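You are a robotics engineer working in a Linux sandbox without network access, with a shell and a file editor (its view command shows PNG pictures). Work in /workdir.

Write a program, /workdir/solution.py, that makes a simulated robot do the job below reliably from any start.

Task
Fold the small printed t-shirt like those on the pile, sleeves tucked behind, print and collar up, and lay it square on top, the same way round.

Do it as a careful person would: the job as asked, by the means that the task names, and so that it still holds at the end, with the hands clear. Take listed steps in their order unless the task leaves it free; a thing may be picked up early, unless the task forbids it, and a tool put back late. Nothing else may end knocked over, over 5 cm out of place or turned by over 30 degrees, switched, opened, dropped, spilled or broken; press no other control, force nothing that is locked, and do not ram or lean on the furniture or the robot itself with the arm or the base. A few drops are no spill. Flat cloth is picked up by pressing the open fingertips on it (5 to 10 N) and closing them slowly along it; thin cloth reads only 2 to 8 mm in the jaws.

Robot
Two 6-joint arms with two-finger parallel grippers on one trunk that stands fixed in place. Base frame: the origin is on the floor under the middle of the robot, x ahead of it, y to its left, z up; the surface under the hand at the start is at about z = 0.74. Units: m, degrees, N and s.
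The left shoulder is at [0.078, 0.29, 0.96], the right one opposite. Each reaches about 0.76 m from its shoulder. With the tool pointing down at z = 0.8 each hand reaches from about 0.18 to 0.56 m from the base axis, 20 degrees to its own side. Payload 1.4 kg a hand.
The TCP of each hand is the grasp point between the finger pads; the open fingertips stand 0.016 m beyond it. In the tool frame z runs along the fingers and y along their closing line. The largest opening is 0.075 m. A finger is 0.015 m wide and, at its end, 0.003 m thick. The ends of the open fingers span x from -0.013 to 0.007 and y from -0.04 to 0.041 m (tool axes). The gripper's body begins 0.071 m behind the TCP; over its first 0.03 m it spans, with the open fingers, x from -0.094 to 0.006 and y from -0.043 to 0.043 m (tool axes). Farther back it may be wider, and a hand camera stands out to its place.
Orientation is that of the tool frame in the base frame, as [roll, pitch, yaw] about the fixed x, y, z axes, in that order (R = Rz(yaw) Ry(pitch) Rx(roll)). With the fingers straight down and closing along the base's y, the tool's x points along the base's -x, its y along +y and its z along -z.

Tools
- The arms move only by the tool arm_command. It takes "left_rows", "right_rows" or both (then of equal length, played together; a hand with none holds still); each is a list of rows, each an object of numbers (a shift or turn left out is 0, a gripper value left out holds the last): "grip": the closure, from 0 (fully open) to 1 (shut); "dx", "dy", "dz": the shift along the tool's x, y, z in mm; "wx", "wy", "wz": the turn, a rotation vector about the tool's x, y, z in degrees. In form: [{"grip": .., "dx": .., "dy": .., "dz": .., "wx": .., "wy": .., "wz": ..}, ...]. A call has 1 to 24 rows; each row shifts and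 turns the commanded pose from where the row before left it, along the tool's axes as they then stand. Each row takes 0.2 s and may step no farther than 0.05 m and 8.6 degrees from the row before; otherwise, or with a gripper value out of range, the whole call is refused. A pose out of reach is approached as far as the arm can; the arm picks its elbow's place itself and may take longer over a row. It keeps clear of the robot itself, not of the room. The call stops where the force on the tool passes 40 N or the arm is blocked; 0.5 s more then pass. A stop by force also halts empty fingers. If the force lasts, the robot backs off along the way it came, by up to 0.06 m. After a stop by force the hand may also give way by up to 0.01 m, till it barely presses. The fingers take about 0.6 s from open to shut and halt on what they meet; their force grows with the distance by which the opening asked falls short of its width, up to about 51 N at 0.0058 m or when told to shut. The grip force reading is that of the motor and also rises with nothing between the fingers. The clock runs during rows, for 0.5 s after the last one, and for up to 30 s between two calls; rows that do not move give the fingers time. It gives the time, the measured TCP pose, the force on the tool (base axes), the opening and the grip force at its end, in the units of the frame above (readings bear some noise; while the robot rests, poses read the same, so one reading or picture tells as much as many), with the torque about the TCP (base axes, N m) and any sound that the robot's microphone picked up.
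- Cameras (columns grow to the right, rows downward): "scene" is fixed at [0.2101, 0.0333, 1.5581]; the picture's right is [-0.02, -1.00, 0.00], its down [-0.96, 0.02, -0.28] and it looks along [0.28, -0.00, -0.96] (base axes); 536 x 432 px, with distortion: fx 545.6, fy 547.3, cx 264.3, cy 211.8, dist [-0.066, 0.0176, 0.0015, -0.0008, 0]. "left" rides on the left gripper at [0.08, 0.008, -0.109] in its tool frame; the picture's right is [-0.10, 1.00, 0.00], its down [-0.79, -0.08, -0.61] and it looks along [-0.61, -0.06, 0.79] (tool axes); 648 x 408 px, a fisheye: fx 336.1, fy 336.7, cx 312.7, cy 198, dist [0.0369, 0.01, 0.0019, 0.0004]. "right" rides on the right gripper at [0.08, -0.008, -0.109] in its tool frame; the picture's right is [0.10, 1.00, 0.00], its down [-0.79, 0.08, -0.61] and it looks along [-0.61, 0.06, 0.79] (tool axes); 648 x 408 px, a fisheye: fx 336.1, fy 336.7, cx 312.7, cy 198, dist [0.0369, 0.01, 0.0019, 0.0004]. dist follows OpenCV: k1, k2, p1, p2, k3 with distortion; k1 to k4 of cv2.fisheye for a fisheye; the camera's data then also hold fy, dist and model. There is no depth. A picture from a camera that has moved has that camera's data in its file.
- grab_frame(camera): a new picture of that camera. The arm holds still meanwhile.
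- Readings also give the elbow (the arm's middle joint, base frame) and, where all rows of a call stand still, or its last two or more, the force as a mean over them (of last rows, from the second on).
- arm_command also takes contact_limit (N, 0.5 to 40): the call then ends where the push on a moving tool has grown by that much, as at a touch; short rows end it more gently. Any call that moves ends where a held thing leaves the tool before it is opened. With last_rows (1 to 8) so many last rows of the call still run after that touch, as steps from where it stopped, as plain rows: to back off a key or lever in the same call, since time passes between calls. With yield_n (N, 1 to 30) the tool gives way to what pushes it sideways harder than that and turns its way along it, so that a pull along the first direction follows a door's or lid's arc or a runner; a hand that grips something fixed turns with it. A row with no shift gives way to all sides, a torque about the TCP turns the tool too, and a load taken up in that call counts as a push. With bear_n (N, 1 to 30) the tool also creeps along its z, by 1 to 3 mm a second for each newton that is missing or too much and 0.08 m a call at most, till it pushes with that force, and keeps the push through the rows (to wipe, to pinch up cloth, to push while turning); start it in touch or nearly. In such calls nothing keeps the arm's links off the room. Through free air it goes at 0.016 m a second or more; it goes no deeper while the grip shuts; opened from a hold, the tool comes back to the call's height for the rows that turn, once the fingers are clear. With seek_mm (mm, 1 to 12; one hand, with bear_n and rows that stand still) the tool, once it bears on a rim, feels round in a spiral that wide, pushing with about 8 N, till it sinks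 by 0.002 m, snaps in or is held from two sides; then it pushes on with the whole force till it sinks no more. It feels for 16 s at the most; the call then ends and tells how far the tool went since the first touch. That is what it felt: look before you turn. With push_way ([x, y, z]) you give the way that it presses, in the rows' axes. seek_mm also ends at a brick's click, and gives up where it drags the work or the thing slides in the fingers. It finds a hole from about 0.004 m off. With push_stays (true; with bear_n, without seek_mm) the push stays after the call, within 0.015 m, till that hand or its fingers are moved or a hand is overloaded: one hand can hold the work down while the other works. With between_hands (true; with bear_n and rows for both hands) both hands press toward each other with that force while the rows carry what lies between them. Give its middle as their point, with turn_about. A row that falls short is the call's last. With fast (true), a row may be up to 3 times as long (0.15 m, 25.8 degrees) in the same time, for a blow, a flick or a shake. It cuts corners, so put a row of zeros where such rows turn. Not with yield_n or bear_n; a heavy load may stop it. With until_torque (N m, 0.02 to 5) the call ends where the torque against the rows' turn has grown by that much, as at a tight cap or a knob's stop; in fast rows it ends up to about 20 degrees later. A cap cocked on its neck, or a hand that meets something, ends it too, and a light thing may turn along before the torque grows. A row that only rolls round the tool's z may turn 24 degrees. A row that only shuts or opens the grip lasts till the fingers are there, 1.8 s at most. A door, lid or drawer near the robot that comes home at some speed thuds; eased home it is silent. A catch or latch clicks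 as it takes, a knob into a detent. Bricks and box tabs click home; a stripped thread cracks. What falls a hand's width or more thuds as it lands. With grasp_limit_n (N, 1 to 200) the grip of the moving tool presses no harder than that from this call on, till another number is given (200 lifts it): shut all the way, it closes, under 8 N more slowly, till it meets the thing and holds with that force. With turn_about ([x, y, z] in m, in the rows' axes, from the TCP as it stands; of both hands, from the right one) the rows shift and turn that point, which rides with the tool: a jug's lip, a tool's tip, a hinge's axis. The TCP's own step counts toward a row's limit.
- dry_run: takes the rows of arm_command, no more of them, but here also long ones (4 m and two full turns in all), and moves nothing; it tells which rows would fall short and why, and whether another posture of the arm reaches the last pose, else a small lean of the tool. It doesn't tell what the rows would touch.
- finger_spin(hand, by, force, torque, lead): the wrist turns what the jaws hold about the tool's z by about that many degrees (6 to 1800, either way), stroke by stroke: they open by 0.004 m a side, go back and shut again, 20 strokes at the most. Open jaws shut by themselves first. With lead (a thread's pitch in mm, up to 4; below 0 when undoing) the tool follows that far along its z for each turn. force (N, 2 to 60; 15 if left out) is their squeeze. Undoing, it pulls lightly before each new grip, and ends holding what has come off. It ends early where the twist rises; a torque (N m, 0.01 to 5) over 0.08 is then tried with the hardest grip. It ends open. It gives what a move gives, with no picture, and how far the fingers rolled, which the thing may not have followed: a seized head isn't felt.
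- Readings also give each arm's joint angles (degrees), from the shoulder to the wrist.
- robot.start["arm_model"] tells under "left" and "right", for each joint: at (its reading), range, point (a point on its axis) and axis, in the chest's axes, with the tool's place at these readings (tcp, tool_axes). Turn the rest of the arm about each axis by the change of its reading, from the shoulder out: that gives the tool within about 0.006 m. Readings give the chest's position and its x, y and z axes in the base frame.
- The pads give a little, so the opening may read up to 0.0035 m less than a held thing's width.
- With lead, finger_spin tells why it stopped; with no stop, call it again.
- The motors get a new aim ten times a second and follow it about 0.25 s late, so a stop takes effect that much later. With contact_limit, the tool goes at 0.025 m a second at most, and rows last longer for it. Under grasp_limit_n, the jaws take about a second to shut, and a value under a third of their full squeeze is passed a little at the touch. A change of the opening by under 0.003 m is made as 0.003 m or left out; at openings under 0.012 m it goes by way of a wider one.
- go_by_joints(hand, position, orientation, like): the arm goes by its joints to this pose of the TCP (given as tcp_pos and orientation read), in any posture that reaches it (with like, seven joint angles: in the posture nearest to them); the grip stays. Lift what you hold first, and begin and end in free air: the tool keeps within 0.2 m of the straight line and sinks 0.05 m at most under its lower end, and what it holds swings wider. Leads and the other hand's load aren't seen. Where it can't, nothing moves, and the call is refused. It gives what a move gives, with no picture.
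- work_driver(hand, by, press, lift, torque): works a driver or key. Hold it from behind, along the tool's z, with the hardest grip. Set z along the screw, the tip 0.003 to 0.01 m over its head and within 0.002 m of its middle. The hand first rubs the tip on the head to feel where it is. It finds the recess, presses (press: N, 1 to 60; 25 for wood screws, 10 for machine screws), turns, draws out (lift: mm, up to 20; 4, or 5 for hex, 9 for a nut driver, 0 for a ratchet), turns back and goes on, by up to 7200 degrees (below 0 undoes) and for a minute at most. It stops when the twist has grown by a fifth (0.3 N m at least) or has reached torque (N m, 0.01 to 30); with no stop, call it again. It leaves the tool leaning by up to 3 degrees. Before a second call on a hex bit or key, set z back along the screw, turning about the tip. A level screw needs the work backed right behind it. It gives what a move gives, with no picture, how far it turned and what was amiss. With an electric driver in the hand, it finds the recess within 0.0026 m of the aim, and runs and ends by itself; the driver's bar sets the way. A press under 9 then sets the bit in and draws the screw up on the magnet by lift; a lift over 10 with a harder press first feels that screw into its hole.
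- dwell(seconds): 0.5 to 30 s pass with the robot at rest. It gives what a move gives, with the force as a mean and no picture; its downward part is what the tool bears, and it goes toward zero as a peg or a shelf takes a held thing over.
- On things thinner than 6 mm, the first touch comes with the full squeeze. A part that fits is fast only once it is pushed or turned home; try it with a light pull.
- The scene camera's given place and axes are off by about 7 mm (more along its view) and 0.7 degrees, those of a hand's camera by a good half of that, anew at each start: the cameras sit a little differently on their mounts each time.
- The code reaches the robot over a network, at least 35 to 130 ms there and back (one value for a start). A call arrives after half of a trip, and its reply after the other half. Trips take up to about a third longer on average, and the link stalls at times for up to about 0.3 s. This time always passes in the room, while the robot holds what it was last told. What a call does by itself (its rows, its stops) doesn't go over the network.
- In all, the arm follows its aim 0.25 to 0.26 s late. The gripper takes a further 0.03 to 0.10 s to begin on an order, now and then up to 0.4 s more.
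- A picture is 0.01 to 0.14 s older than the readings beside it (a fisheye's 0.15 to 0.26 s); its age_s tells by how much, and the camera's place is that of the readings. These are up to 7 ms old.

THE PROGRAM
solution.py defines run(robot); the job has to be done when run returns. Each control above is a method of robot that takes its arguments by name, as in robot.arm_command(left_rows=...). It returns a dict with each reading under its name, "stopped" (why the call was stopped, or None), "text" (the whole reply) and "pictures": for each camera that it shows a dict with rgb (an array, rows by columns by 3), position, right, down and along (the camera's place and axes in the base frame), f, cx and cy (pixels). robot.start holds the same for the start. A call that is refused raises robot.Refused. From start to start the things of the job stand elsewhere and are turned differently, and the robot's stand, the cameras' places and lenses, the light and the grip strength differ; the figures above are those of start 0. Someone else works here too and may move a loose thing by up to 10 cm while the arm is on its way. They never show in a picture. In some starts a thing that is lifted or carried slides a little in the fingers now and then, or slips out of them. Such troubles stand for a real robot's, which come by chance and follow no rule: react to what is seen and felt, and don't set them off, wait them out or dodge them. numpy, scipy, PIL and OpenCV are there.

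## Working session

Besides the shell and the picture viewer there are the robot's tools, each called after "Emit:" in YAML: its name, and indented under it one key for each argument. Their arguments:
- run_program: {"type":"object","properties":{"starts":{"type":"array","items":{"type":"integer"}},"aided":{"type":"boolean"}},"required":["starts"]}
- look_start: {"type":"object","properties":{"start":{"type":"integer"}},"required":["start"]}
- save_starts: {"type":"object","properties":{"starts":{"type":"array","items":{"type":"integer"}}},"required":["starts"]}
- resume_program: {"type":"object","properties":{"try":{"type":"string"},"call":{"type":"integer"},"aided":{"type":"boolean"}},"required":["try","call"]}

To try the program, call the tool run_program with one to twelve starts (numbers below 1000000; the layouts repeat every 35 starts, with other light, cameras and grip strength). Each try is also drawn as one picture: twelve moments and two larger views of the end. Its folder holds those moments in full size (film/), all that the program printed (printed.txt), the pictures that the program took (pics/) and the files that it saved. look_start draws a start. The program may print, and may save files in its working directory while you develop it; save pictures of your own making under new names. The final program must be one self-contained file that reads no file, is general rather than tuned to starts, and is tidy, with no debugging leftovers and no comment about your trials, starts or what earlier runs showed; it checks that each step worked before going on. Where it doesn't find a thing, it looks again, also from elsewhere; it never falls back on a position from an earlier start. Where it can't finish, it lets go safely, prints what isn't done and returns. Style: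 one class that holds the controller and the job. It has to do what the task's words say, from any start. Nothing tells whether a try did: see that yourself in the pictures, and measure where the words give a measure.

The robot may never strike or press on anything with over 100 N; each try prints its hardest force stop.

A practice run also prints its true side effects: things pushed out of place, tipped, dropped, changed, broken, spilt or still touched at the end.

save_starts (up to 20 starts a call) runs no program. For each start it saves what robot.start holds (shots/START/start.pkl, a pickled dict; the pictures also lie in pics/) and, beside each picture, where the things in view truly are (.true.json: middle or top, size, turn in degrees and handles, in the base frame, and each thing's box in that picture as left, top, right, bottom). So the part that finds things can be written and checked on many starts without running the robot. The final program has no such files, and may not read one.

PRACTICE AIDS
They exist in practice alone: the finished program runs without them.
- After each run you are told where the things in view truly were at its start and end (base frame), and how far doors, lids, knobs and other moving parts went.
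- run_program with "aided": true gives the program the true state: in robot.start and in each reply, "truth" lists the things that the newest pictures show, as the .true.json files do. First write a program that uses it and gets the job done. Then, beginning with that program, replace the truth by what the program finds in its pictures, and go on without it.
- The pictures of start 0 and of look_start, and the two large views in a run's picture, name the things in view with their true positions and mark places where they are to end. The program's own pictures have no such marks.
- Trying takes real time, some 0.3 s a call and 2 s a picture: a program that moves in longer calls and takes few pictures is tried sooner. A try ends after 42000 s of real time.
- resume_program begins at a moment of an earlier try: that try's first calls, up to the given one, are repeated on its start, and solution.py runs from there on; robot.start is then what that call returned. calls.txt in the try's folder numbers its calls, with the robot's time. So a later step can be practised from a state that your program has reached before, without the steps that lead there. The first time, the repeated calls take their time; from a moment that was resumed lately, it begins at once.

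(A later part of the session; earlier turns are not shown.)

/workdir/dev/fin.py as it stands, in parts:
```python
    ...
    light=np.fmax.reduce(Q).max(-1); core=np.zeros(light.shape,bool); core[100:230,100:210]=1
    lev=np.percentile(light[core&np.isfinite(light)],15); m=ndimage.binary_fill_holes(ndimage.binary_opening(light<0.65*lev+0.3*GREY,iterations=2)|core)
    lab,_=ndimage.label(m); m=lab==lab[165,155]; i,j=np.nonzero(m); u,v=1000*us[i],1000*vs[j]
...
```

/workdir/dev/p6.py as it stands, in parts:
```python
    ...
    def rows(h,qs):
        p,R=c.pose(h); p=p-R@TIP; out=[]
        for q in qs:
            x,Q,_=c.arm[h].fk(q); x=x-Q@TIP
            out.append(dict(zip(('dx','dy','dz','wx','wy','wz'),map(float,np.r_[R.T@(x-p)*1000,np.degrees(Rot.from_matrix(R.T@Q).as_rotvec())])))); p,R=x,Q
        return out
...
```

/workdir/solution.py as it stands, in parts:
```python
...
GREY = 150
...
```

View /tmp/s33.png

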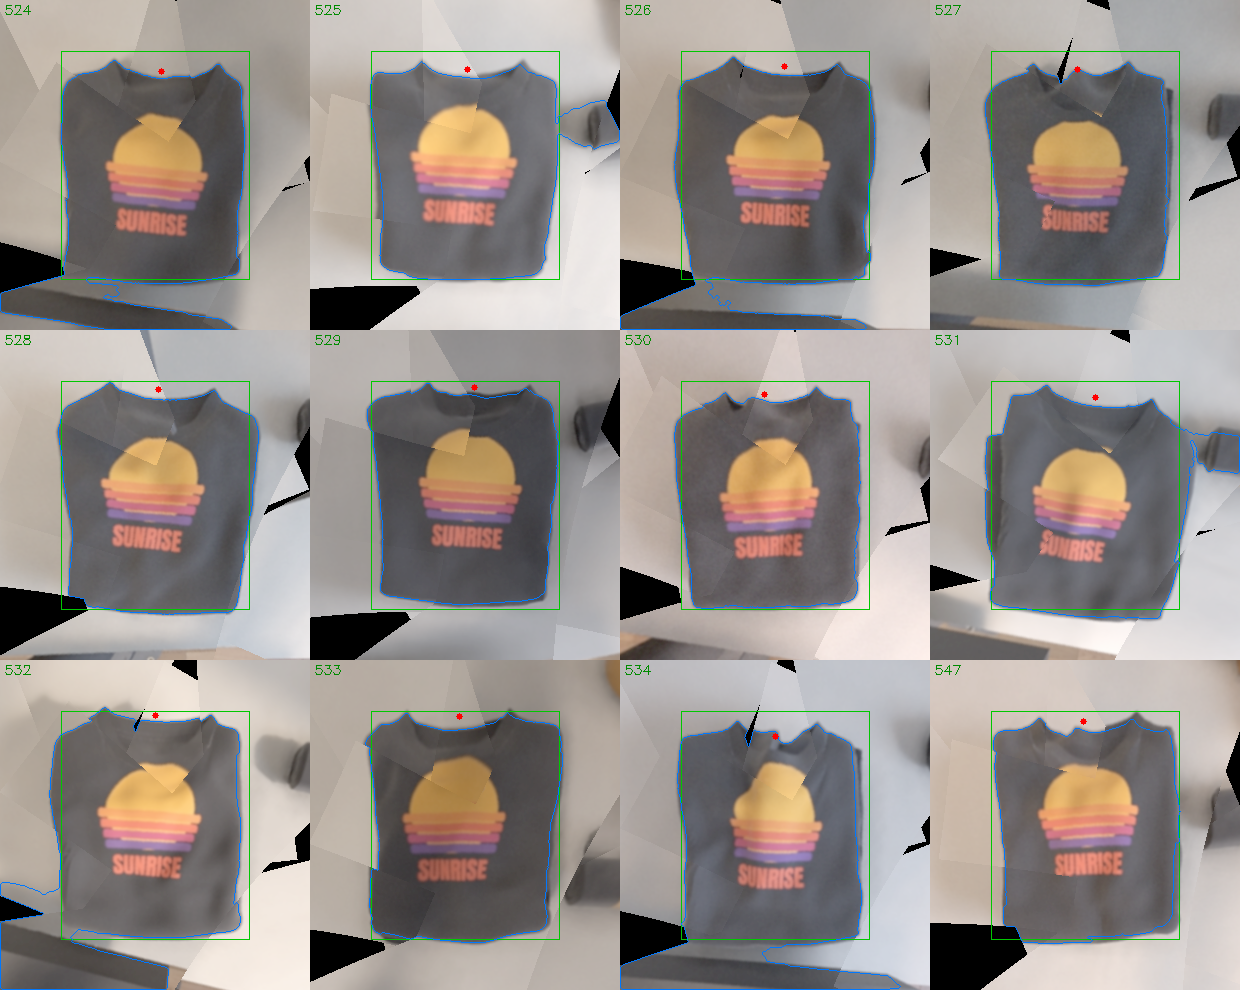

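```bash
cd /workdir; python3 - <<'E'
s=open('dev/fin.py').read()
s=s.replace("ndimage.binary_opening(light<0.65*lev+0.3*GREY,iterations=2)|core)","ndimage.binary_opening(light<0.8*lev+0.19*GREY,iterations=2)|core|(np.nan_to_num(Q[2].max(-1)-Q[2].min(-1))>60)); m&=ndimage.binary_dilation(ndimage.binary_opening(m,np.ones((61,61))),np.ones((31,31)))")
open('dev/fin2.py','w').write(s)
E
python3 dev/fin2.py 33 | cut -c1-4,23-; python3 - <<'E'
import glob,cv2,numpy as np
LUT=(255*(np.arange(256)/255)**0.55).astype('u1'); rows=[]
for n in (531,534):
    fs=sorted(glob.glob(f'/workdir/runs/033_start{n}/pics/*_right.png'))[-3:]
    rows.append(np.hstack([LUT[cv2.imread(f)][:330,110:530] for f in fs]))
cv2.imwrite('/tmp/a.png',np.vstack(rows))
E
cmp solution.py runs/033_start547/solution.py && echo 'solution.py is the tried file'
```

```text
524  u -118..104 v -89..93 size 223 x 183 widths [169. 172. 179. 181. 177.] true middle [-14.   3.] neck [95. -7.] pile moved 0
525  u -114..103 v -91..94 size 218 x 186 widths [163. 167. 177. 182. 184.] true middle [-9. -2.] neck [96. -3.] pile moved 6
526  u -118..106 v -99..99 size 225 x 199 widths [180. 188. 198. 195. 190.] true middle [-12.   6.] neck [100. -10.] pile moved 0
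527  u -120..101 v -81..99 size 222 x 181 widths [165. 167. 172. 177. 172.] true middle [-15.   6.] neck [97.  9.] pile moved 0
528  u -118..111 v -102..96 size 230 x 199 widths [170. 173. 185. 195. 196.] true middle [-9. -1.] neck [106.  -3.] pile moved 0
529  u -108..111 v -91..97 size 220 x 189 widths [165. 166. 175. 181. 185.] true middle [-5. -0.] neck [108. -10.] pile moved 0
530  u -112..106 v -84..99 size 219 x 184 widths [164. 170. 178. 182. 178.] true middle [-9.  3.] neck [101.  11.] pile moved 0
531  u -123..108 v -102..99 size 232 x 202 widths [180. 193. 200. 200. 170.] true middle [-17.   1.] neck [ 99. -11.] pile moved 2
532  u -112..110 v -84..104 size 223 x 189 widths [177. 177. 184. 185. 185.] true middle [-6.  9.] neck [110.   0.] pile moved 0
533  u -117..110 v -96..98 size 228 x 195 widths [175. 169. 173. 184. 191.] true middle [-6.  1.] neck [109.   6.] pile moved 9
534  u -136..101 v -86..103 size 238 x 190 widths [174. 171. 169. 175. 170.] true middle [-16.   8.] neck [89.  0.] pile moved 0
547  u -117..105 v -93..91 size 223 x 185 widths [168. 167. 176. 178. 177.] true middle [-12.  -2.] neck [104.   3.] pile moved 10
solution.py is the tried file
```

View /tmp/a.png

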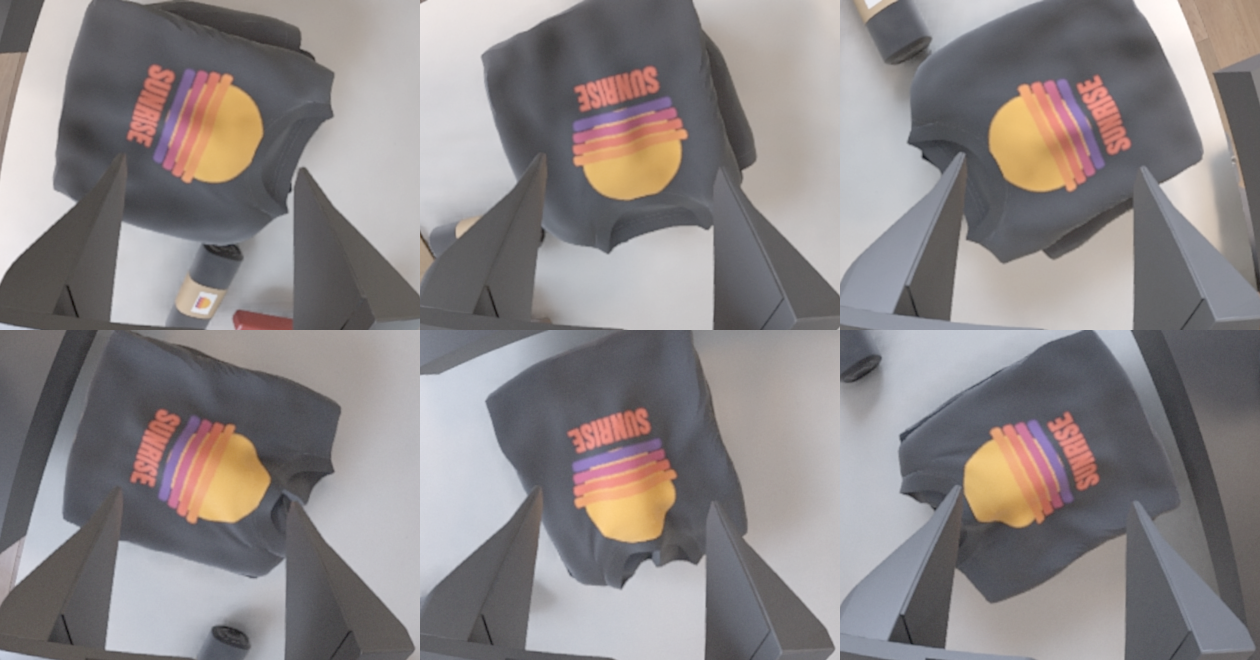

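Emit:
run_program:
  starts: [570,571,574,576,577,579,580,583,585,590,592,593]
  aided: false

```text
start 570: the program ran to its end; ended at 314 s after 162 calls; force stops 0; side effects: none; picture: runs/034_start570/film.png
truly, at the start (base frame, m): small printed t-shirt middle [0.488, -0.069, 0.742], its own corners (two of the hem, then the upper outer ends) [[0.28, 0.127, 0.742], [0.237, -0.204, 0.742], [0.569, -0.334, 0.743], [0.634, 0.166, 0.743]], the middle of its top edge [0.689, -0.095, 0.742], 100% lying open; folded printed t-shirt middle [0.35, -0.481, 0.792], turned -94.0 degrees; folded printed t-shirt middle [0.354, -0.49, 0.771], turned -93.0 degrees; folded printed t-shirt middle [0.359, -0.487, 0.75], turned -96.0 degrees
truly, at the end (base frame, m): small printed t-shirt middle [0.339, -0.484, 0.815], its own corners (two of the hem, then the upper outer ends) [[0.415, -0.407, 0.808], [0.394, -0.536, 0.807], [0.415, -0.506, 0.803], [0.396, -0.516, 0.804]], the middle of its top edge [0.454, -0.492, 0.804], 30% lying open; folded printed t-shirt middle [0.351, -0.486, 0.792], turned -97.0 degrees; folded printed t-shirt middle [0.354, -0.489, 0.771], turned -95.0 degrees; folded printed t-shirt middle [0.358, -0.487, 0.75], turned -95.0 degrees; banded t-shirt roll middle [0.472, -0.698, 0.76], turned -89.0 degrees
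truly, parts that move: brown carton left bottom flap turns from 90 (shut) to 0 (open) degrees: 0 at the start, 0 to 0 on the way, 0 at the end; brown carton front bottom flap turns from 90 (shut) to 0 (open) degrees: 0 at the start, 0 to 0 on the way, 0 at the end; brown carton left wall turns from 90 (shut) to 0 (open) degrees: 2 at the start, 2 to 2 on the way, 2 at the end; brown carton left top flap turns from 90 (shut) to 0 (open) degrees: 0 at the start, 0 to 0 on the way, 0 at the end
The shirt lies folded on the pile.

start 571: the program ran to its end; ended at 278 s after 139 calls; force stops 0; side effects: none; picture: runs/034_start571/film.png
truly, at the start (base frame, m): small printed t-shirt middle [0.451, -0.037, 0.742], its own corners (two of the hem, then the upper outer ends) [[0.232, 0.145, 0.742], [0.209, -0.187, 0.742], [0.548, -0.297, 0.743], [0.583, 0.206, 0.743]], the middle of its top edge [0.653, -0.052, 0.742], 100% lying open; folded printed t-shirt middle [0.34, -0.43, 0.792], turned -92.0 degrees; folded printed t-shirt middle [0.343, -0.438, 0.771], turned -91.0 degrees; folded printed t-shirt middle [0.349, -0.434, 0.75], turned -94.0 degrees
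truly, at the end (base frame, m): small printed t-shirt middle [0.329, -0.427, 0.815], its own corners (two of the hem, then the upper outer ends) [[0.402, -0.373, 0.804], [0.41, -0.471, 0.809], [0.402, -0.408, 0.812], [0.375, -0.447, 0.815]], the middle of its top edge [0.44, -0.417, 0.804], 28% lying open; folded printed t-shirt middle [0.34, -0.43, 0.792], turned -93.0 degrees; folded printed t-shirt middle [0.344, -0.437, 0.771], turned -92.0 degrees; folded printed t-shirt middle [0.348, -0.438, 0.75], turned -93.0 degrees; banded t-shirt roll middle [0.422, -0.648, 0.76], turned -89.0 degrees
truly, parts that move: brown carton left bottom flap turns from 90 (shut) to 0 (open) degrees: 0 at the start, 0 to 0 on the way, 0 at the end; brown carton front bottom flap turns from 90 (shut) to 0 (open) degrees: 0 at the start, 0 to 0 on the way, 0 at the end; brown carton left wall turns from 90 (shut) to 0 (open) degrees: 2 at the start, 2 to 2 on the way, 2 at the end; brown carton left top flap turns from 90 (shut) to 0 (open) degrees: 0 at the start, 0 to 0 on the way, 0 at the end; brown carton front top flap turns from 90 (shut) to 0 (open) degrees: 0 at the start, 0 to 0 on the way, 0 at the end
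The shirt lies folded on the pile.

start 574: the program ran to its end; ended at 285 s after 147 calls; force stops 0; side effects: none; picture: runs/034_start574/film.png
truly, at the start (base frame, m): small printed t-shirt middle [0.53, -0.073, 0.742], its own corners (two of the hem, then the upper outer ends) [[0.309, 0.107, 0.742], [0.289, -0.226, 0.742], [0.63, -0.332, 0.743], [0.659, 0.172, 0.743]], the middle of its top edge [0.733, -0.085, 0.742], 100% lying open; folded printed t-shirt middle [0.423, -0.48, 0.792], turned -86.0 degrees; folded printed t-shirt middle [0.43, -0.483, 0.771], turned -85.0 degrees; folded printed t-shirt middle [0.435, -0.478, 0.75], turned -87.0 degrees
truly, at the end (base frame, m): small printed t-shirt middle [0.416, -0.483, 0.816], its own corners (two of the hem, then the upper outer ends) [[0.508, -0.432, 0.805], [0.493, -0.494, 0.811], [0.486, -0.459, 0.806], [0.462, -0.478, 0.821]], the middle of its top edge [0.529, -0.464, 0.804], 28% lying open; folded printed t-shirt middle [0.423, -0.48, 0.792], turned -85.0 degrees; folded printed t-shirt middle [0.43, -0.476, 0.771], turned -85.0 degrees; folded printed t-shirt middle [0.434, -0.474, 0.75], turned -85.0 degrees; banded t-shirt roll middle [0.472, -0.698, 0.76], turned -89.0 degrees
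truly, parts that move: brown carton left bottom flap turns from 90 (shut) to 0 (open) degrees: 0 at the start, 0 to 0 on the way, 0 at the end; brown carton left wall turns from 90 (shut) to 0 (open) degrees: 2 at the start, 2 to 2 on the way, 2 at the end; brown carton front bottom flap turns from 90 (shut) to 0 (open) degrees: 0 at the start, 0 to 0 on the way, 0 at the end; brown carton left top flap turns from 90 (shut) to 0 (open) degrees: 0 at the start, 0 to 0 on the way, 0 at the end; brown carton front top flap turns from 90 (shut) to 0 (open) degrees: 0 at the start, 0 to 0 on the way, 0 at the end
The shirt lies folded on the pile.

start 576: the program ran to its end; ended at 302 s after 154 calls; force stops 0; side effects: none; picture: runs/034_start576/film.png
truly, at the start (base frame, m): small printed t-shirt middle [0.503, 0.042, 0.742], its own corners (two of the hem, then the upper outer ends) [[0.263, 0.196, 0.742], [0.28, -0.137, 0.742], [0.63, -0.205, 0.743], [0.605, 0.299, 0.743]], the middle of its top edge [0.706, 0.052, 0.742], 100% lying open; folded printed t-shirt middle [0.351, -0.365, 0.792], turned -99.0 degrees; folded printed t-shirt middle [0.353, -0.378, 0.771], turned -98.0 degrees; folded printed t-shirt middle [0.359, -0.374, 0.75], turned -101.0 degrees
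truly, at the end (base frame, m): small printed t-shirt middle [0.342, -0.36, 0.817], its own corners (two of the hem, then the upper outer ends) [[0.405, -0.376, 0.805], [0.427, -0.415, 0.813], [0.373, -0.368, 0.822], [0.382, -0.366, 0.813]], the middle of its top edge [0.453, -0.386, 0.804], 28% lying open; folded printed t-shirt middle [0.355, -0.363, 0.792], turned -102.0 degrees; folded printed t-shirt middle [0.356, -0.375, 0.771], turned -100.0 degrees; folded printed t-shirt middle [0.361, -0.375, 0.75], turned -101.0 degrees; banded t-shirt roll middle [0.422, -0.598, 0.76], turned -89.0 degrees
truly, parts that move: brown carton left bottom flap turns from 90 (shut) to 0 (open) degrees: 0 at the start, 0 to 0 on the way, 0 at the end; brown carton front bottom flap turns from 90 (shut) to 0 (open) degrees: 0 at the start, 0 to 0 on the way, 0 at the end; brown carton left wall turns from 90 (shut) to 0 (open) degrees: 2 at the start, 2 to 2 on the way, 2 at the end; brown carton left top flap turns from 90 (shut) to 0 (open) degrees: 0 at the start, 0 to 0 on the way, 0 at the end; brown carton front top flap turns from 90 (shut) to 0 (open) degrees: 0 at the start, 0 to 0 on the way, 0 at the end
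The shirt lies folded on the pile.

start 577: the program ran to its end; ended at 226 s after 123 calls; force stops 0; side effects: none; picture: runs/034_start577/film.png
truly, at the start (base frame, m): small printed t-shirt middle [0.477, 0.105, 0.742], its own corners (two of the hem, then the upper outer ends) [[0.253, 0.281, 0.742], [0.239, -0.051, 0.742], [0.579, -0.152, 0.743], [0.603, 0.352, 0.743]], the middle of its top edge [0.68, 0.096, 0.742], 100% lying open; folded printed t-shirt middle [0.415, -0.333, 0.792], turned -85.0 degrees; folded printed t-shirt middle [0.421, -0.336, 0.771], turned -84.0 degrees; folded printed t-shirt middle [0.426, -0.331, 0.75], turned -87.0 degrees
truly, at the end (base frame, m): small printed t-shirt middle [0.402, -0.332, 0.817], its own corners (two of the hem, then the upper outer ends) [[0.472, -0.292, 0.807], [0.482, -0.397, 0.804], [0.449, -0.354, 0.812], [0.438, -0.312, 0.816]], the middle of its top edge [0.514, -0.314, 0.804], 26% lying open; folded printed t-shirt middle [0.415, -0.333, 0.792], turned -85.0 degrees; folded printed t-shirt middle [0.421, -0.336, 0.771], turned -84.0 degrees; folded printed t-shirt middle [0.426, -0.331, 0.75], turned -87.0 degrees; banded t-shirt roll middle [0.472, -0.548, 0.76], turned -89.0 degrees
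truly, parts that move: brown carton left bottom flap turns from 90 (shut) to 0 (open) degrees: 0 at the start, 0 to 0 on the way, 0 at the end; brown carton left wall turns from 90 (shut) to 0 (open) degrees: 2 at the start, 2 to 2 on the way, 2 at the end; brown carton front bottom flap turns from 90 (shut) to 0 (open) degrees: 0 at the start, 0 to 0 on the way, 0 at the end; brown carton left top flap turns from 90 (shut) to 0 (open) degrees: 0 at the start, 0 to 0 on the way, 0 at the end
The shirt lies folded on the pile.

start 579: the program ran to its end; ended at 295 s after 145 calls; force stops 0; side effects: none; picture: runs/034_start579/film.png
truly, at the start (base frame, m): small printed t-shirt middle [0.522, -0.001, 0.742], its own corners (two of the hem, then the upper outer ends) [[0.3, 0.178, 0.742], [0.282, -0.155, 0.742], [0.623, -0.26, 0.743], [0.651, 0.244, 0.743]], the middle of its top edge [0.725, -0.013, 0.742], 100% lying open; folded printed t-shirt middle [0.371, -0.412, 0.792], turned -107.0 degrees; folded printed t-shirt middle [0.371, -0.423, 0.771], turned -106.0 degrees; folded printed t-shirt middle [0.378, -0.417, 0.75], turned -108.0 degrees
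truly, at the end (base frame, m): small printed t-shirt middle [0.363, -0.409, 0.816], its own corners (two of the hem, then the upper outer ends) [[0.437, -0.438, 0.807], [0.41, -0.497, 0.807], [0.392, -0.412, 0.82], [0.411, -0.439, 0.813]], the middle of its top edge [0.465, -0.44, 0.808], 27% lying open; folded printed t-shirt middle [0.375, -0.413, 0.792], turned -108.0 degrees; folded printed t-shirt middle [0.377, -0.416, 0.771], turned -108.0 degrees; folded printed t-shirt middle [0.38, -0.416, 0.75], turned -108.0 degrees; banded t-shirt roll middle [0.472, -0.648, 0.76], turned -89.0 degrees
truly, parts that move: brown carton left bottom flap turns from 90 (shut) to 0 (open) degrees: 0 at the start, 0 to 0 on the way, 0 at the end; brown carton front bottom flap turns from 90 (shut) to 0 (open) degrees: 0 at the start, 0 to 0 on the way, 0 at the end; brown carton left wall turns from 90 (shut) to 0 (open) degrees: 2 at the start, 2 to 2 on the way, 2 at the end
The shirt lies folded on the pile.

start 580: the program ran to its end; ended at 322 s after 157 calls; force stops 0; side effects: none; picture: runs/034_start580/film.png
truly, at the start (base frame, m): small printed t-shirt middle [0.506, -0.032, 0.742], its own corners (two of the hem, then the upper outer ends) [[0.286, 0.149, 0.742], [0.264, -0.183, 0.742], [0.604, -0.292, 0.743], [0.637, 0.212, 0.743]], the middle of its top edge [0.709, -0.046, 0.742], 100% lying open; folded printed t-shirt middle [0.437, -0.429, 0.792], turned -94.0 degrees; folded printed t-shirt middle [0.44, -0.438, 0.771], turned -93.0 degrees; folded printed t-shirt middle [0.446, -0.434, 0.75], turned -95.0 degrees
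truly, at the end (base frame, m): small printed t-shirt middle [0.437, -0.427, 0.815], its own corners (two of the hem, then the upper outer ends) [[0.525, -0.403, 0.805], [0.52, -0.465, 0.81], [0.504, -0.418, 0.803], [0.44, -0.441, 0.817]], the middle of its top edge [0.55, -0.428, 0.81], 27% lying open; folded printed t-shirt middle [0.437, -0.426, 0.792], turned -95.0 degrees; folded printed t-shirt middle [0.44, -0.432, 0.771], turned -96.0 degrees; folded printed t-shirt middle [0.443, -0.431, 0.75], turned -95.0 degrees; banded t-shirt roll middle [0.472, -0.648, 0.76], turned -89.0 degrees
truly, parts that move: brown carton left bottom flap turns from 90 (shut) to 0 (open) degrees: 0 at the start, 0 to 0 on the way, 0 at the end; brown carton left wall turns from 90 (shut) to 0 (open) degrees: 2 at the start, 2 to 2 on the way, 2 at the end; brown carton front bottom flap turns from 90 (shut) to 0 (open) degrees: 0 at the start, 0 to 0 on the way, 0 at the end; brown carton left top flap turns from 90 (shut) to 0 (open) degrees: 0 at the start, 0 to 0 on the way, 0 at the end; brown carton front top flap turns from 90 (shut) to 0 (open) degrees: 0 at the start, 0 to 0 on the way, 0 at the end
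The shirt lies folded on the pile.

start 583: the program ran to its end; ended at 298 s after 148 calls; force stops 0; side effects: none; picture: runs/034_start583/film.png
truly, at the start (base frame, m): small printed t-shirt middle [0.451, -0.035, 0.742], its own corners (two of the hem, then the upper outer ends) [[0.23, 0.145, 0.742], [0.21, -0.187, 0.742], [0.55, -0.294, 0.743], [0.581, 0.209, 0.743]], the middle of its top edge [0.654, -0.048, 0.742], 100% lying open; folded printed t-shirt middle [0.327, -0.398, 0.792], turned -98.0 degrees; folded printed t-shirt middle [0.33, -0.41, 0.771], turned -97.0 degrees; folded printed t-shirt middle [0.336, -0.407, 0.75], turned -99.0 degrees
truly, at the end (base frame, m): small printed t-shirt middle [0.326, -0.389, 0.815], its own corners (two of the hem, then the upper outer ends) [[0.413, -0.346, 0.807], [0.408, -0.437, 0.811], [0.382, -0.383, 0.808], [0.343, -0.387, 0.823]], the middle of its top edge [0.44, -0.394, 0.804], 28% lying open; folded printed t-shirt middle [0.331, -0.394, 0.792], turned -99.0 degrees; folded printed t-shirt middle [0.333, -0.405, 0.771], turned -97.0 degrees; folded printed t-shirt middle [0.337, -0.406, 0.75], turned -98.0 degrees; banded t-shirt roll middle [0.422, -0.648, 0.76], turned -89.0 degrees
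truly, parts that move: brown carton left bottom flap turns from 90 (shut) to 0 (open) degrees: 0 at the start, 0 to 0 on the way, 0 at the end; brown carton front bottom flap turns from 90 (shut) to 0 (open) degrees: 0 at the start, 0 to 0 on the way, 0 at the end; brown carton left wall turns from 90 (shut) to 0 (open) degrees: 2 at the start, 2 to 2 on the way, 2 at the end; brown carton left top flap turns from 90 (shut) to 0 (open) degrees: 0 at the start, 0 to 0 on the way, 0 at the end
The shirt lies folded on the pile.

start 585: the program ran to its end; ended at 300 s after 155 calls; force stops 0; side effects: none; picture: runs/034_start585/film.png
truly, at the start (base frame, m): small printed t-shirt middle [0.533, -0.033, 0.742], its own corners (two of the hem, then the upper outer ends) [[0.304, 0.136, 0.742], [0.3, -0.197, 0.742], [0.644, -0.287, 0.743], [0.651, 0.218, 0.743]], the middle of its top edge [0.736, -0.036, 0.742], 100% lying open; folded printed t-shirt middle [0.362, -0.406, 0.792], turned -92.0 degrees; folded printed t-shirt middle [0.366, -0.414, 0.771], turned -91.0 degrees; folded printed t-shirt middle [0.371, -0.41, 0.75], turned -94.0 degrees
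truly, at the end (base frame, m): small printed t-shirt middle [0.358, -0.404, 0.815], its own corners (two of the hem, then the upper outer ends) [[0.437, -0.374, 0.807], [0.445, -0.455, 0.808], [0.429, -0.398, 0.804], [0.396, -0.411, 0.813]], the middle of its top edge [0.47, -0.399, 0.808], 29% lying open; folded printed t-shirt middle [0.365, -0.405, 0.792], turned -92.0 degrees; folded printed t-shirt middle [0.368, -0.412, 0.771], turned -91.0 degrees; folded printed t-shirt middle [0.372, -0.413, 0.75], turned -93.0 degrees; banded t-shirt roll middle [0.472, -0.648, 0.76], turned -89.0 degrees
truly, parts that move: brown carton left bottom flap turns from 90 (shut) to 0 (open) degrees: 0 at the start, 0 to 0 on the way, 0 at the end; brown carton front bottom flap turns from 90 (shut) to 0 (open) degrees: 0 at the start, 0 to 0 on the way, 0 at the end; brown carton left wall turns from 90 (shut) to 0 (open) degrees: 2 at the start, 2 to 2 on the way, 2 at the end; brown carton left top flap turns from 90 (shut) to 0 (open) degrees: 0 at the start, 0 to 0 on the way, 0 at the end
The shirt lies folded on the pile.

start 590: the program ran to its end; ended at 221 s after 121 calls; force stops 0; side effects: none; picture: runs/034_start590/film.png
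truly, at the start (base frame, m): small printed t-shirt middle [0.438, 0.022, 0.742], its own corners (two of the hem, then the upper outer ends) [[0.231, 0.218, 0.742], [0.186, -0.112, 0.742], [0.518, -0.243, 0.743], [0.586, 0.257, 0.743]], the middle of its top edge [0.639, -0.005, 0.742], 100% lying open; folded printed t-shirt middle [0.374, -0.389, 0.792], turned -79.0 degrees; folded printed t-shirt middle [0.38, -0.39, 0.771], turned -78.0 degrees; folded printed t-shirt middle [0.384, -0.382, 0.75], turned -81.0 degrees
truly, at the end (base frame, m): small printed t-shirt middle [0.367, -0.385, 0.814], its own corners (two of the hem, then the upper outer ends) [[0.422, -0.344, 0.808], [0.452, -0.436, 0.805], [0.407, -0.399, 0.807], [0.463, -0.37, 0.803]], the middle of its top edge [0.488, -0.374, 0.804], 30% lying open; folded printed t-shirt middle [0.374, -0.389, 0.792], turned -79.0 degrees; folded printed t-shirt middle [0.38, -0.39, 0.771], turned -78.0 degrees; folded printed t-shirt middle [0.384, -0.382, 0.75], turned -81.0 degrees; banded t-shirt roll middle [0.422, -0.598, 0.76], turned -89.0 degrees
truly, parts that move: brown carton left bottom flap turns from 90 (shut) to 0 (open) degrees: 0 at the start, 0 to 0 on the way, 0 at the end; brown carton left wall turns from 90 (shut) to 0 (open) degrees: 2 at the start, 2 to 2 on the way, 2 at the end; brown carton front bottom flap turns from 90 (shut) to 0 (open) degrees: 0 at the start, 0 to 0 on the way, 0 at the end; brown carton left top flap turns from 90 (shut) to 0 (open) degrees: 0 at the start, 0 to 0 on the way, 0 at the end
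The shirt lies folded on the pile.

start 592: the program ran to its end; ended at 205 s after 113 calls; force stops 0; side effects: none; picture: runs/034_start592/film.png
truly, at the start (base frame, m): small printed t-shirt middle [0.476, 0.024, 0.742], its own corners (two of the hem, then the upper outer ends) [[0.251, 0.199, 0.742], [0.239, -0.134, 0.742], [0.582, -0.232, 0.743], [0.6, 0.272, 0.743]], the middle of its top edge [0.679, 0.017, 0.742], 100% lying open; folded printed t-shirt middle [0.306, -0.345, 0.792], turned -87.0 degrees; folded printed t-shirt middle [0.312, -0.348, 0.771], turned -85.0 degrees; folded printed t-shirt middle [0.318, -0.344, 0.75], turned -88.0 degrees
truly, at the end (base frame, m): small printed t-shirt middle [0.293, -0.343, 0.816], its own corners (two of the hem, then the upper outer ends) [[0.38, -0.298, 0.807], [0.383, -0.388, 0.811], [0.322, -0.326, 0.814], [0.367, -0.365, 0.813]], the middle of its top edge [0.404, -0.336, 0.807], 27% lying open; folded printed t-shirt middle [0.306, -0.345, 0.792], turned -87.0 degrees; folded printed t-shirt middle [0.312, -0.348, 0.771], turned -85.0 degrees; folded printed t-shirt middle [0.318, -0.344, 0.75], turned -88.0 degrees; banded t-shirt roll middle [0.422, -0.598, 0.76], turned -89.0 degrees
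truly, parts that move: brown carton left bottom flap turns from 90 (shut) to 0 (open) degrees: 0 at the start, 0 to 0 on the way, 0 at the end; brown carton left wall turns from 90 (shut) to 0 (open) degrees: 2 at the start, 2 to 2 on the way, 2 at the end
The shirt lies folded on the pile.

start 593: the program ran to its end; ended at 304 s after 149 calls; force stops 0; side effects: none; picture: runs/034_start593/film.png
truly, at the start (base frame, m): small printed t-shirt middle [0.428, -0.054, 0.742], its own corners (two of the hem, then the upper outer ends) [[0.191, 0.105, 0.742], [0.202, -0.228, 0.742], [0.551, -0.302, 0.742], [0.534, 0.202, 0.743]], the middle of its top edge [0.631, -0.047, 0.742], 100% lying open; folded printed t-shirt middle [0.319, -0.464, 0.792], turned -94.0 degrees; folded printed t-shirt middle [0.322, -0.474, 0.771], turned -93.0 degrees; folded printed t-shirt middle [0.328, -0.47, 0.75], turned -96.0 degrees
truly, at the end (base frame, m): small printed t-shirt middle [0.308, -0.474, 0.817], its own corners (two of the hem, then the upper outer ends) [[0.395, -0.441, 0.806], [0.37, -0.504, 0.812], [0.375, -0.446, 0.814], [0.32, -0.482, 0.81]], the middle of its top edge [0.427, -0.474, 0.806], 28% lying open; folded printed t-shirt middle [0.322, -0.468, 0.792], turned -96.0 degrees; folded printed t-shirt middle [0.326, -0.474, 0.771], turned -96.0 degrees; folded printed t-shirt middle [0.329, -0.474, 0.75], turned -96.0 degrees; banded t-shirt roll middle [0.422, -0.698, 0.76], turned -89.0 degrees
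truly, parts that move: brown carton left bottom flap turns from 90 (shut) to 0 (open) degrees: 0 at the start, 0 to 0 on the way, 0 at the end; brown carton front bottom flap turns from 90 (shut) to 0 (open) degrees: 0 at the start, 0 to 0 on the way, 0 at the end; brown carton left wall turns from 90 (shut) to 0 (open) degrees: 2 at the start, 2 to 2 on the way, 2 at the end; brown carton left top flap turns from 90 (shut) to 0 (open) degrees: 0 at the start, 0 to 0 on the way, 0 at the end
The shirt lies folded on the pile.
```

```bash
cd /workdir && tail -5 dev/ends.txt && grep -c '^34 ' dev/ends.txt; cat dev/fin2.py | head -120; ls; md5sum solution.py; cat src/*.py | md5sum
```

```text
33 531 0.334 -0.442 -81  0.333 -0.444 -81  0.316 -0.446 0.814  0.432 -0.439 0.804
33 532 0.302 -0.384 -78  0.302 -0.384 -78  0.294 -0.377 0.815  0.41 -0.361 0.804
33 533 0.438 -0.482 -88  0.447 -0.482 -87  0.441 -0.481 0.817  0.556 -0.47 0.804
33 534 0.306 -0.301 -87  0.306 -0.301 -87  0.29 -0.294 0.816  0.395 -0.296 0.804
33 547 0.472 -0.33 -94  0.462 -0.328 -97  0.45 -0.329 0.815  0.566 -0.338 0.808
0
# fin.py run: measures the packets of a final-build run from its last three hand pictures
exec(open('/workdir/dev/vw.py').read())
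def load(f):
    p=json.load(open(f)); p.update({k:np.array(p[k],float) for k in('position','right','down','along')})
    p['rgb']=cv2.imread(f[:-4]+'png')[...,::-1].copy(); p['smooth']=cv2.GaussianBlur(p['rgb'].astype('f4'),(0,0),0.9); p['name']='scene'; return p
ims=[]
for row in np.loadtxt('/workdir/dev/ends.txt'):
    if str(int(row[0])) not in sys.argv[1].split(','): continue
    n=int(row[1]); d=f'/workdir/runs/{int(row[0]):03d}_start{n}'; F0,F=row[2:5]+[0,0,90],row[5:8]+[0,0,90]
    fs=sorted(f for f in glob.glob(d+'/pics/*_right.json') if '/000_' not in f); P=[load(f) for f in fs]
    us,vs=np.arange(0.165,-0.165,-0.001),np.arange(0.155,-0.155,-0.001); T=[]; ok=[]
    for p in P[-3:]:
        ref=min([q for q in P[7:13] if nearest_print(top_view(q,0.802),F0)],key=lambda q:np.linalg.norm(q['position']-p['position'])+0.2*np.linalg.norm(q['right']-p['right']))
        s=ShirtFolder(Stub(n)); s.doubt[SCENE,SCENE]=np.diag([0.008]*3+[0.06]*3)**2
        m=nearest_print(top_view(ref,0.802),F0)
        a,b=np.r_[m[0][:2],0.802]-ref['position'],np.r_[F0[:2],0.802]-ref['position']
        s.errors[3:6]=np.cross(a/np.linalg.norm(a),b/np.linalg.norm(b))
        s.expect(F0,0.7915,[0.001,0.001,0.4,0.001]); ok.append(s.align(ref,FOLDED_HALF,thick=True))
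        T.append((s.corrected(p)))
    V=[tv(p,F,0.815,us,vs) for p in T]
    Q=[v*GREY/np.nanpercentile(v[np.isfinite(v[...,0])],90,axis=0) for v in V]
    light=np.fmax.reduce(Q).max(-1); core=np.zeros(light.shape,bool); core[100:230,100:210]=1
    lev=np.percentile(light[core&np.isfinite(light)],15); m=ndimage.binary_fill_holes(ndimage.binary_opening(light<0.8*lev+0.19*GREY,iterations=2)|core|(np.nan_to_num(Q[2].max(-1)-Q[2].min(-1))>60)); m&=ndimage.binary_dilation(ndimage.binary_opening(m,np.ones((61,61))),np.ones((31,31)))
    lab,_=ndimage.label(m); m=lab==lab[165,155]; i,j=np.nonzero(m); u,v=1000*us[i],1000*vs[j]
    wid=[np.ptp(v[np.abs(u-k)<3]) for k in(-85,-40,0,40,70)]
    print(n,ok,'u %d..%d v %d..%d'%(u.min(),u.max(),v.min(),v.max()),'size %d x %d'%(np.ptp(u),np.ptp(v)),'widths',np.round(wid),'true middle',(1000*local(F,row[8:11])).round(),'neck',(1000*local(F,row[11:14])).round(),'pile moved %d'%(1000*np.linalg.norm(F[:2]-F0[:2])))
    t=V[2].copy()
    for o in V[1],V[0]: t=np.where(np.isnan(t),o,t)
    o=show(t,str(n)); cv2.rectangle(o,(155-94,165-114),(155+94,165+114),(0,200,0),1); o[m&~ndimage.binary_erosion(m)]=(255,120,0)
    x,y=(1000*local(F,row[11:14])).astype(int); cv2.circle(o,(int(155-y),int(165-x)),3,(0,0,255),-1); ims.append(o)
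grid(ims,4)
__pycache__
dev
pics
runs
shots
solution.py
solution_030.py
src
src_021
src_028
src_029
src_030
start0
6cccc2ab6975080bf755950a47965783  solution.py
6cccc2ab6975080bf755950a47965783  -
```

```bash
cd /workdir && cat >> dev/ends.txt <<'EOF'
34 570 0.35 -0.481 -94  0.351 -0.486 -97  0.339 -0.484 0.815  0.454 -0.492 0.804
34 571 0.34 -0.43 -92  0.34 -0.43 -93  0.329 -0.427 0.815  0.44 -0.417 0.804
34 574 0.423 -0.48 -86  0.423 -0.48 -85  0.416 -0.483 0.816  0.529 -0.464 0.804
34 576 0.351 -0.365 -99  0.355 -0.363 -102  0.342 -0.36 0.817  0.453 -0.386 0.804
34 577 0.415 -0.333 -85  0.415 -0.333 -85  0.402 -0.332 0.817  0.514 -0.314 0.804
34 579 0.371 -0.412 -107  0.375 -0.413 -108  0.363 -0.409 0.816  0.465 -0.44 0.808
34 580 0.437 -0.429 -94  0.437 -0.426 -95  0.437 -0.427 0.815  0.55 -0.428 0.81
34 583 0.327 -0.398 -98  0.331 -0.394 -99  0.326 -0.389 0.815  0.44 -0.394 0.804
34 585 0.362 -0.406 -92  0.365 -0.405 -92  0.358 -0.404 0.815  0.47 -0.399 0.808
34 590 0.374 -0.389 -79  0.374 -0.389 -79  0.367 -0.385 0.814  0.488 -0.374 0.804
34 592 0.306 -0.345 -87  0.306 -0.345 -87  0.293 -0.343 0.816  0.404 -0.336 0.807
34 593 0.319 -0.464 -94  0.322 -0.468 -96  0.308 -0.474 0.817  0.427 -0.474 0.806
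EOF
python3 dev/fin2.py 34; ls runs | tail -15; ls runs/034_start570
```

```text
570 [True, True, True] u -119..109 v -100..108 size 229 x 209 widths [171. 180. 199. 204. 197.] true middle [-12.   1.] neck [103.   7.] pile moved 5
571 [True, True, True] u -116..111 v -88..100 size 228 x 189 widths [170. 175. 179. 187. 182.] true middle [-11.   2.] neck [99. 18.] pile moved 0
574 [True, True, True] u -116..112 v -108..90 size 229 x 199 widths [171. 179. 181. 189. 196.] true middle [-7. -2.] neck [107.   7.] pile moved 0
576 [True, True, True] u -115..106 v -94..93 size 222 x 188 widths [175. 173. 180. 184. 187.] true middle [-13.   0.] neck [101.  -2.] pile moved 4
577 [True, True, True] u -113..106 v -95..96 size 220 x 192 widths [158. 166. 173. 190. 172.] true middle [-13.   2.] neck [100.  10.] pile moved 0
579 [True, True, True] u -115..102 v -87..91 size 218 x 179 widths [166. 164. 165. 172. 174.] true middle [-13.   0.] neck [94.  2.] pile moved 4
580 [True, True, True] u -100..108 v -96..86 size 209 x 183 widths [160. 173. 178. 178. 175.] true middle [ 0. -1.] neck [113.   8.] pile moved 3
583 [True, True, True] u -111..107 v -90..105 size 219 x 196 widths [173. 178. 185. 192. 194.] true middle [-6.  4.] neck [108.  17.] pile moved 5
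585 [True, True, True] u -110..112 v -97..96 size 223 x 194 widths [168. 178. 187. 194. 184.] true middle [-7.  1.] neck [105.  10.] pile moved 3
590 [True, True, True] u -118..120 v -89..103 size 239 x 193 widths [169. 177. 183. 193. 190.] true middle [-6.  5.] neck [115.  -7.] pile moved 0
592 [True, True, True] u -120..101 v -89..103 size 222 x 193 widths [187. 174. 176. 180. 174.] true middle [-13.   3.] neck [98.  4.] pile moved 0
593 [True, True, True] u -118..112 v -98..88 size 231 x 187 widths [171. 164. 171. 178. 183.] true middle [-13.  -7.] neck [105.   5.] pile moved 5
033_start533
033_start534
033_start547
034_start570
034_start571
034_start574
034_start576
034_start577
034_start579
034_start580
034_start583
034_start585
034_start590
034_start592
034_start593
calls.txt
film
film.png
pics
printed.txt
solution.py
```

View /workdir/dev/sheet.png

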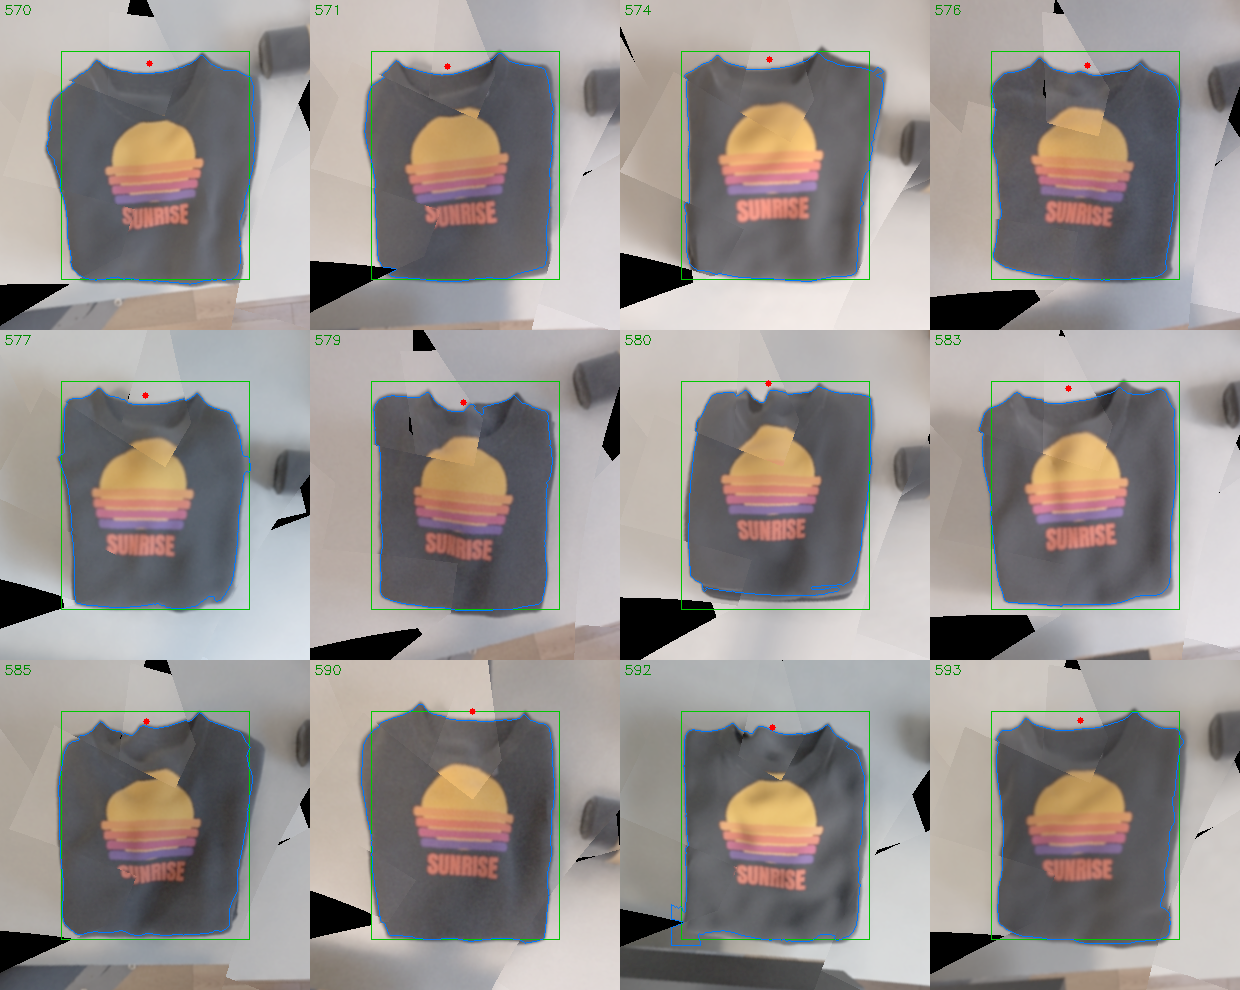

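```bash
cd /workdir && ls runs/034_start580/film runs/034_start580/pics; for n in 574 579 580 585 592; do echo == $n; cat runs/034_start$n/printed.txt; done
```

```text
runs/034_start580/film:
00_0s.png
01_20s.png
02_44s.png
03_57s.png
04_76s.png
05_95s.png
06_114s.png
07_136s.png
08_168s.png
09_215s.png
10_269s.png
11_322s.png

runs/034_start580/pics:
000_left.json
000_left.png
000_right.json
000_right.png
000_scene.json
000_scene.png
002_scene.json
002_scene.png
004_left.json
004_left.png
007_left.json
007_left.png
009_left.json
009_left.png
012_left.json
012_left.png
014_left.json
014_left.png
017_left.json
017_left.png
019_left.json
019_left.png
023_right.json
023_right.png
026_right.json
026_right.png
028_right.json
028_right.png
031_right.json
031_right.png
033_right.json
033_right.png
036_right.json
036_right.png
038_right.json
038_right.png
041_scene.json
041_scene.png
042_scene.json
042_scene.png
044_right.json
044_right.png
047_right.json
047_right.png
049_right.json
049_right.png
052_scene.json
052_scene.png
061_scene.json
061_scene.png
080_scene.json
080_scene.png
081_scene.json
081_scene.png
094_scene.json
094_scene.png
096_right.json
096_right.png
098_right.json
098_right.png
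101_right.json
101_right.png
109_right.json
109_right.png
112_right.json
112_right.png
114_right.json
114_right.png
116_scene.json
116_scene.png
132_right.json
132_right.png
134_right.json
134_right.png
136_right.json
136_right.png
143_right.json
143_right.png
146_right.json
146_right.png
148_right.json
148_right.png
163_right.json
163_right.png
166_right.json
166_right.png
168_right.json
168_right.png
171_right.json
171_right.png
173_right.json
173_right.png
176_right.json
176_right.png
185_right.json
185_right.png
187_right.json
187_right.png
189_right.json
189_right.png
== 574
The shirt lies folded on the pile.
== 579
The shirt lies folded on the pile.
== 580
The shirt lies folded on the pile.
== 585
The shirt lies folded on the pile.
== 592
The shirt lies folded on the pile.
```

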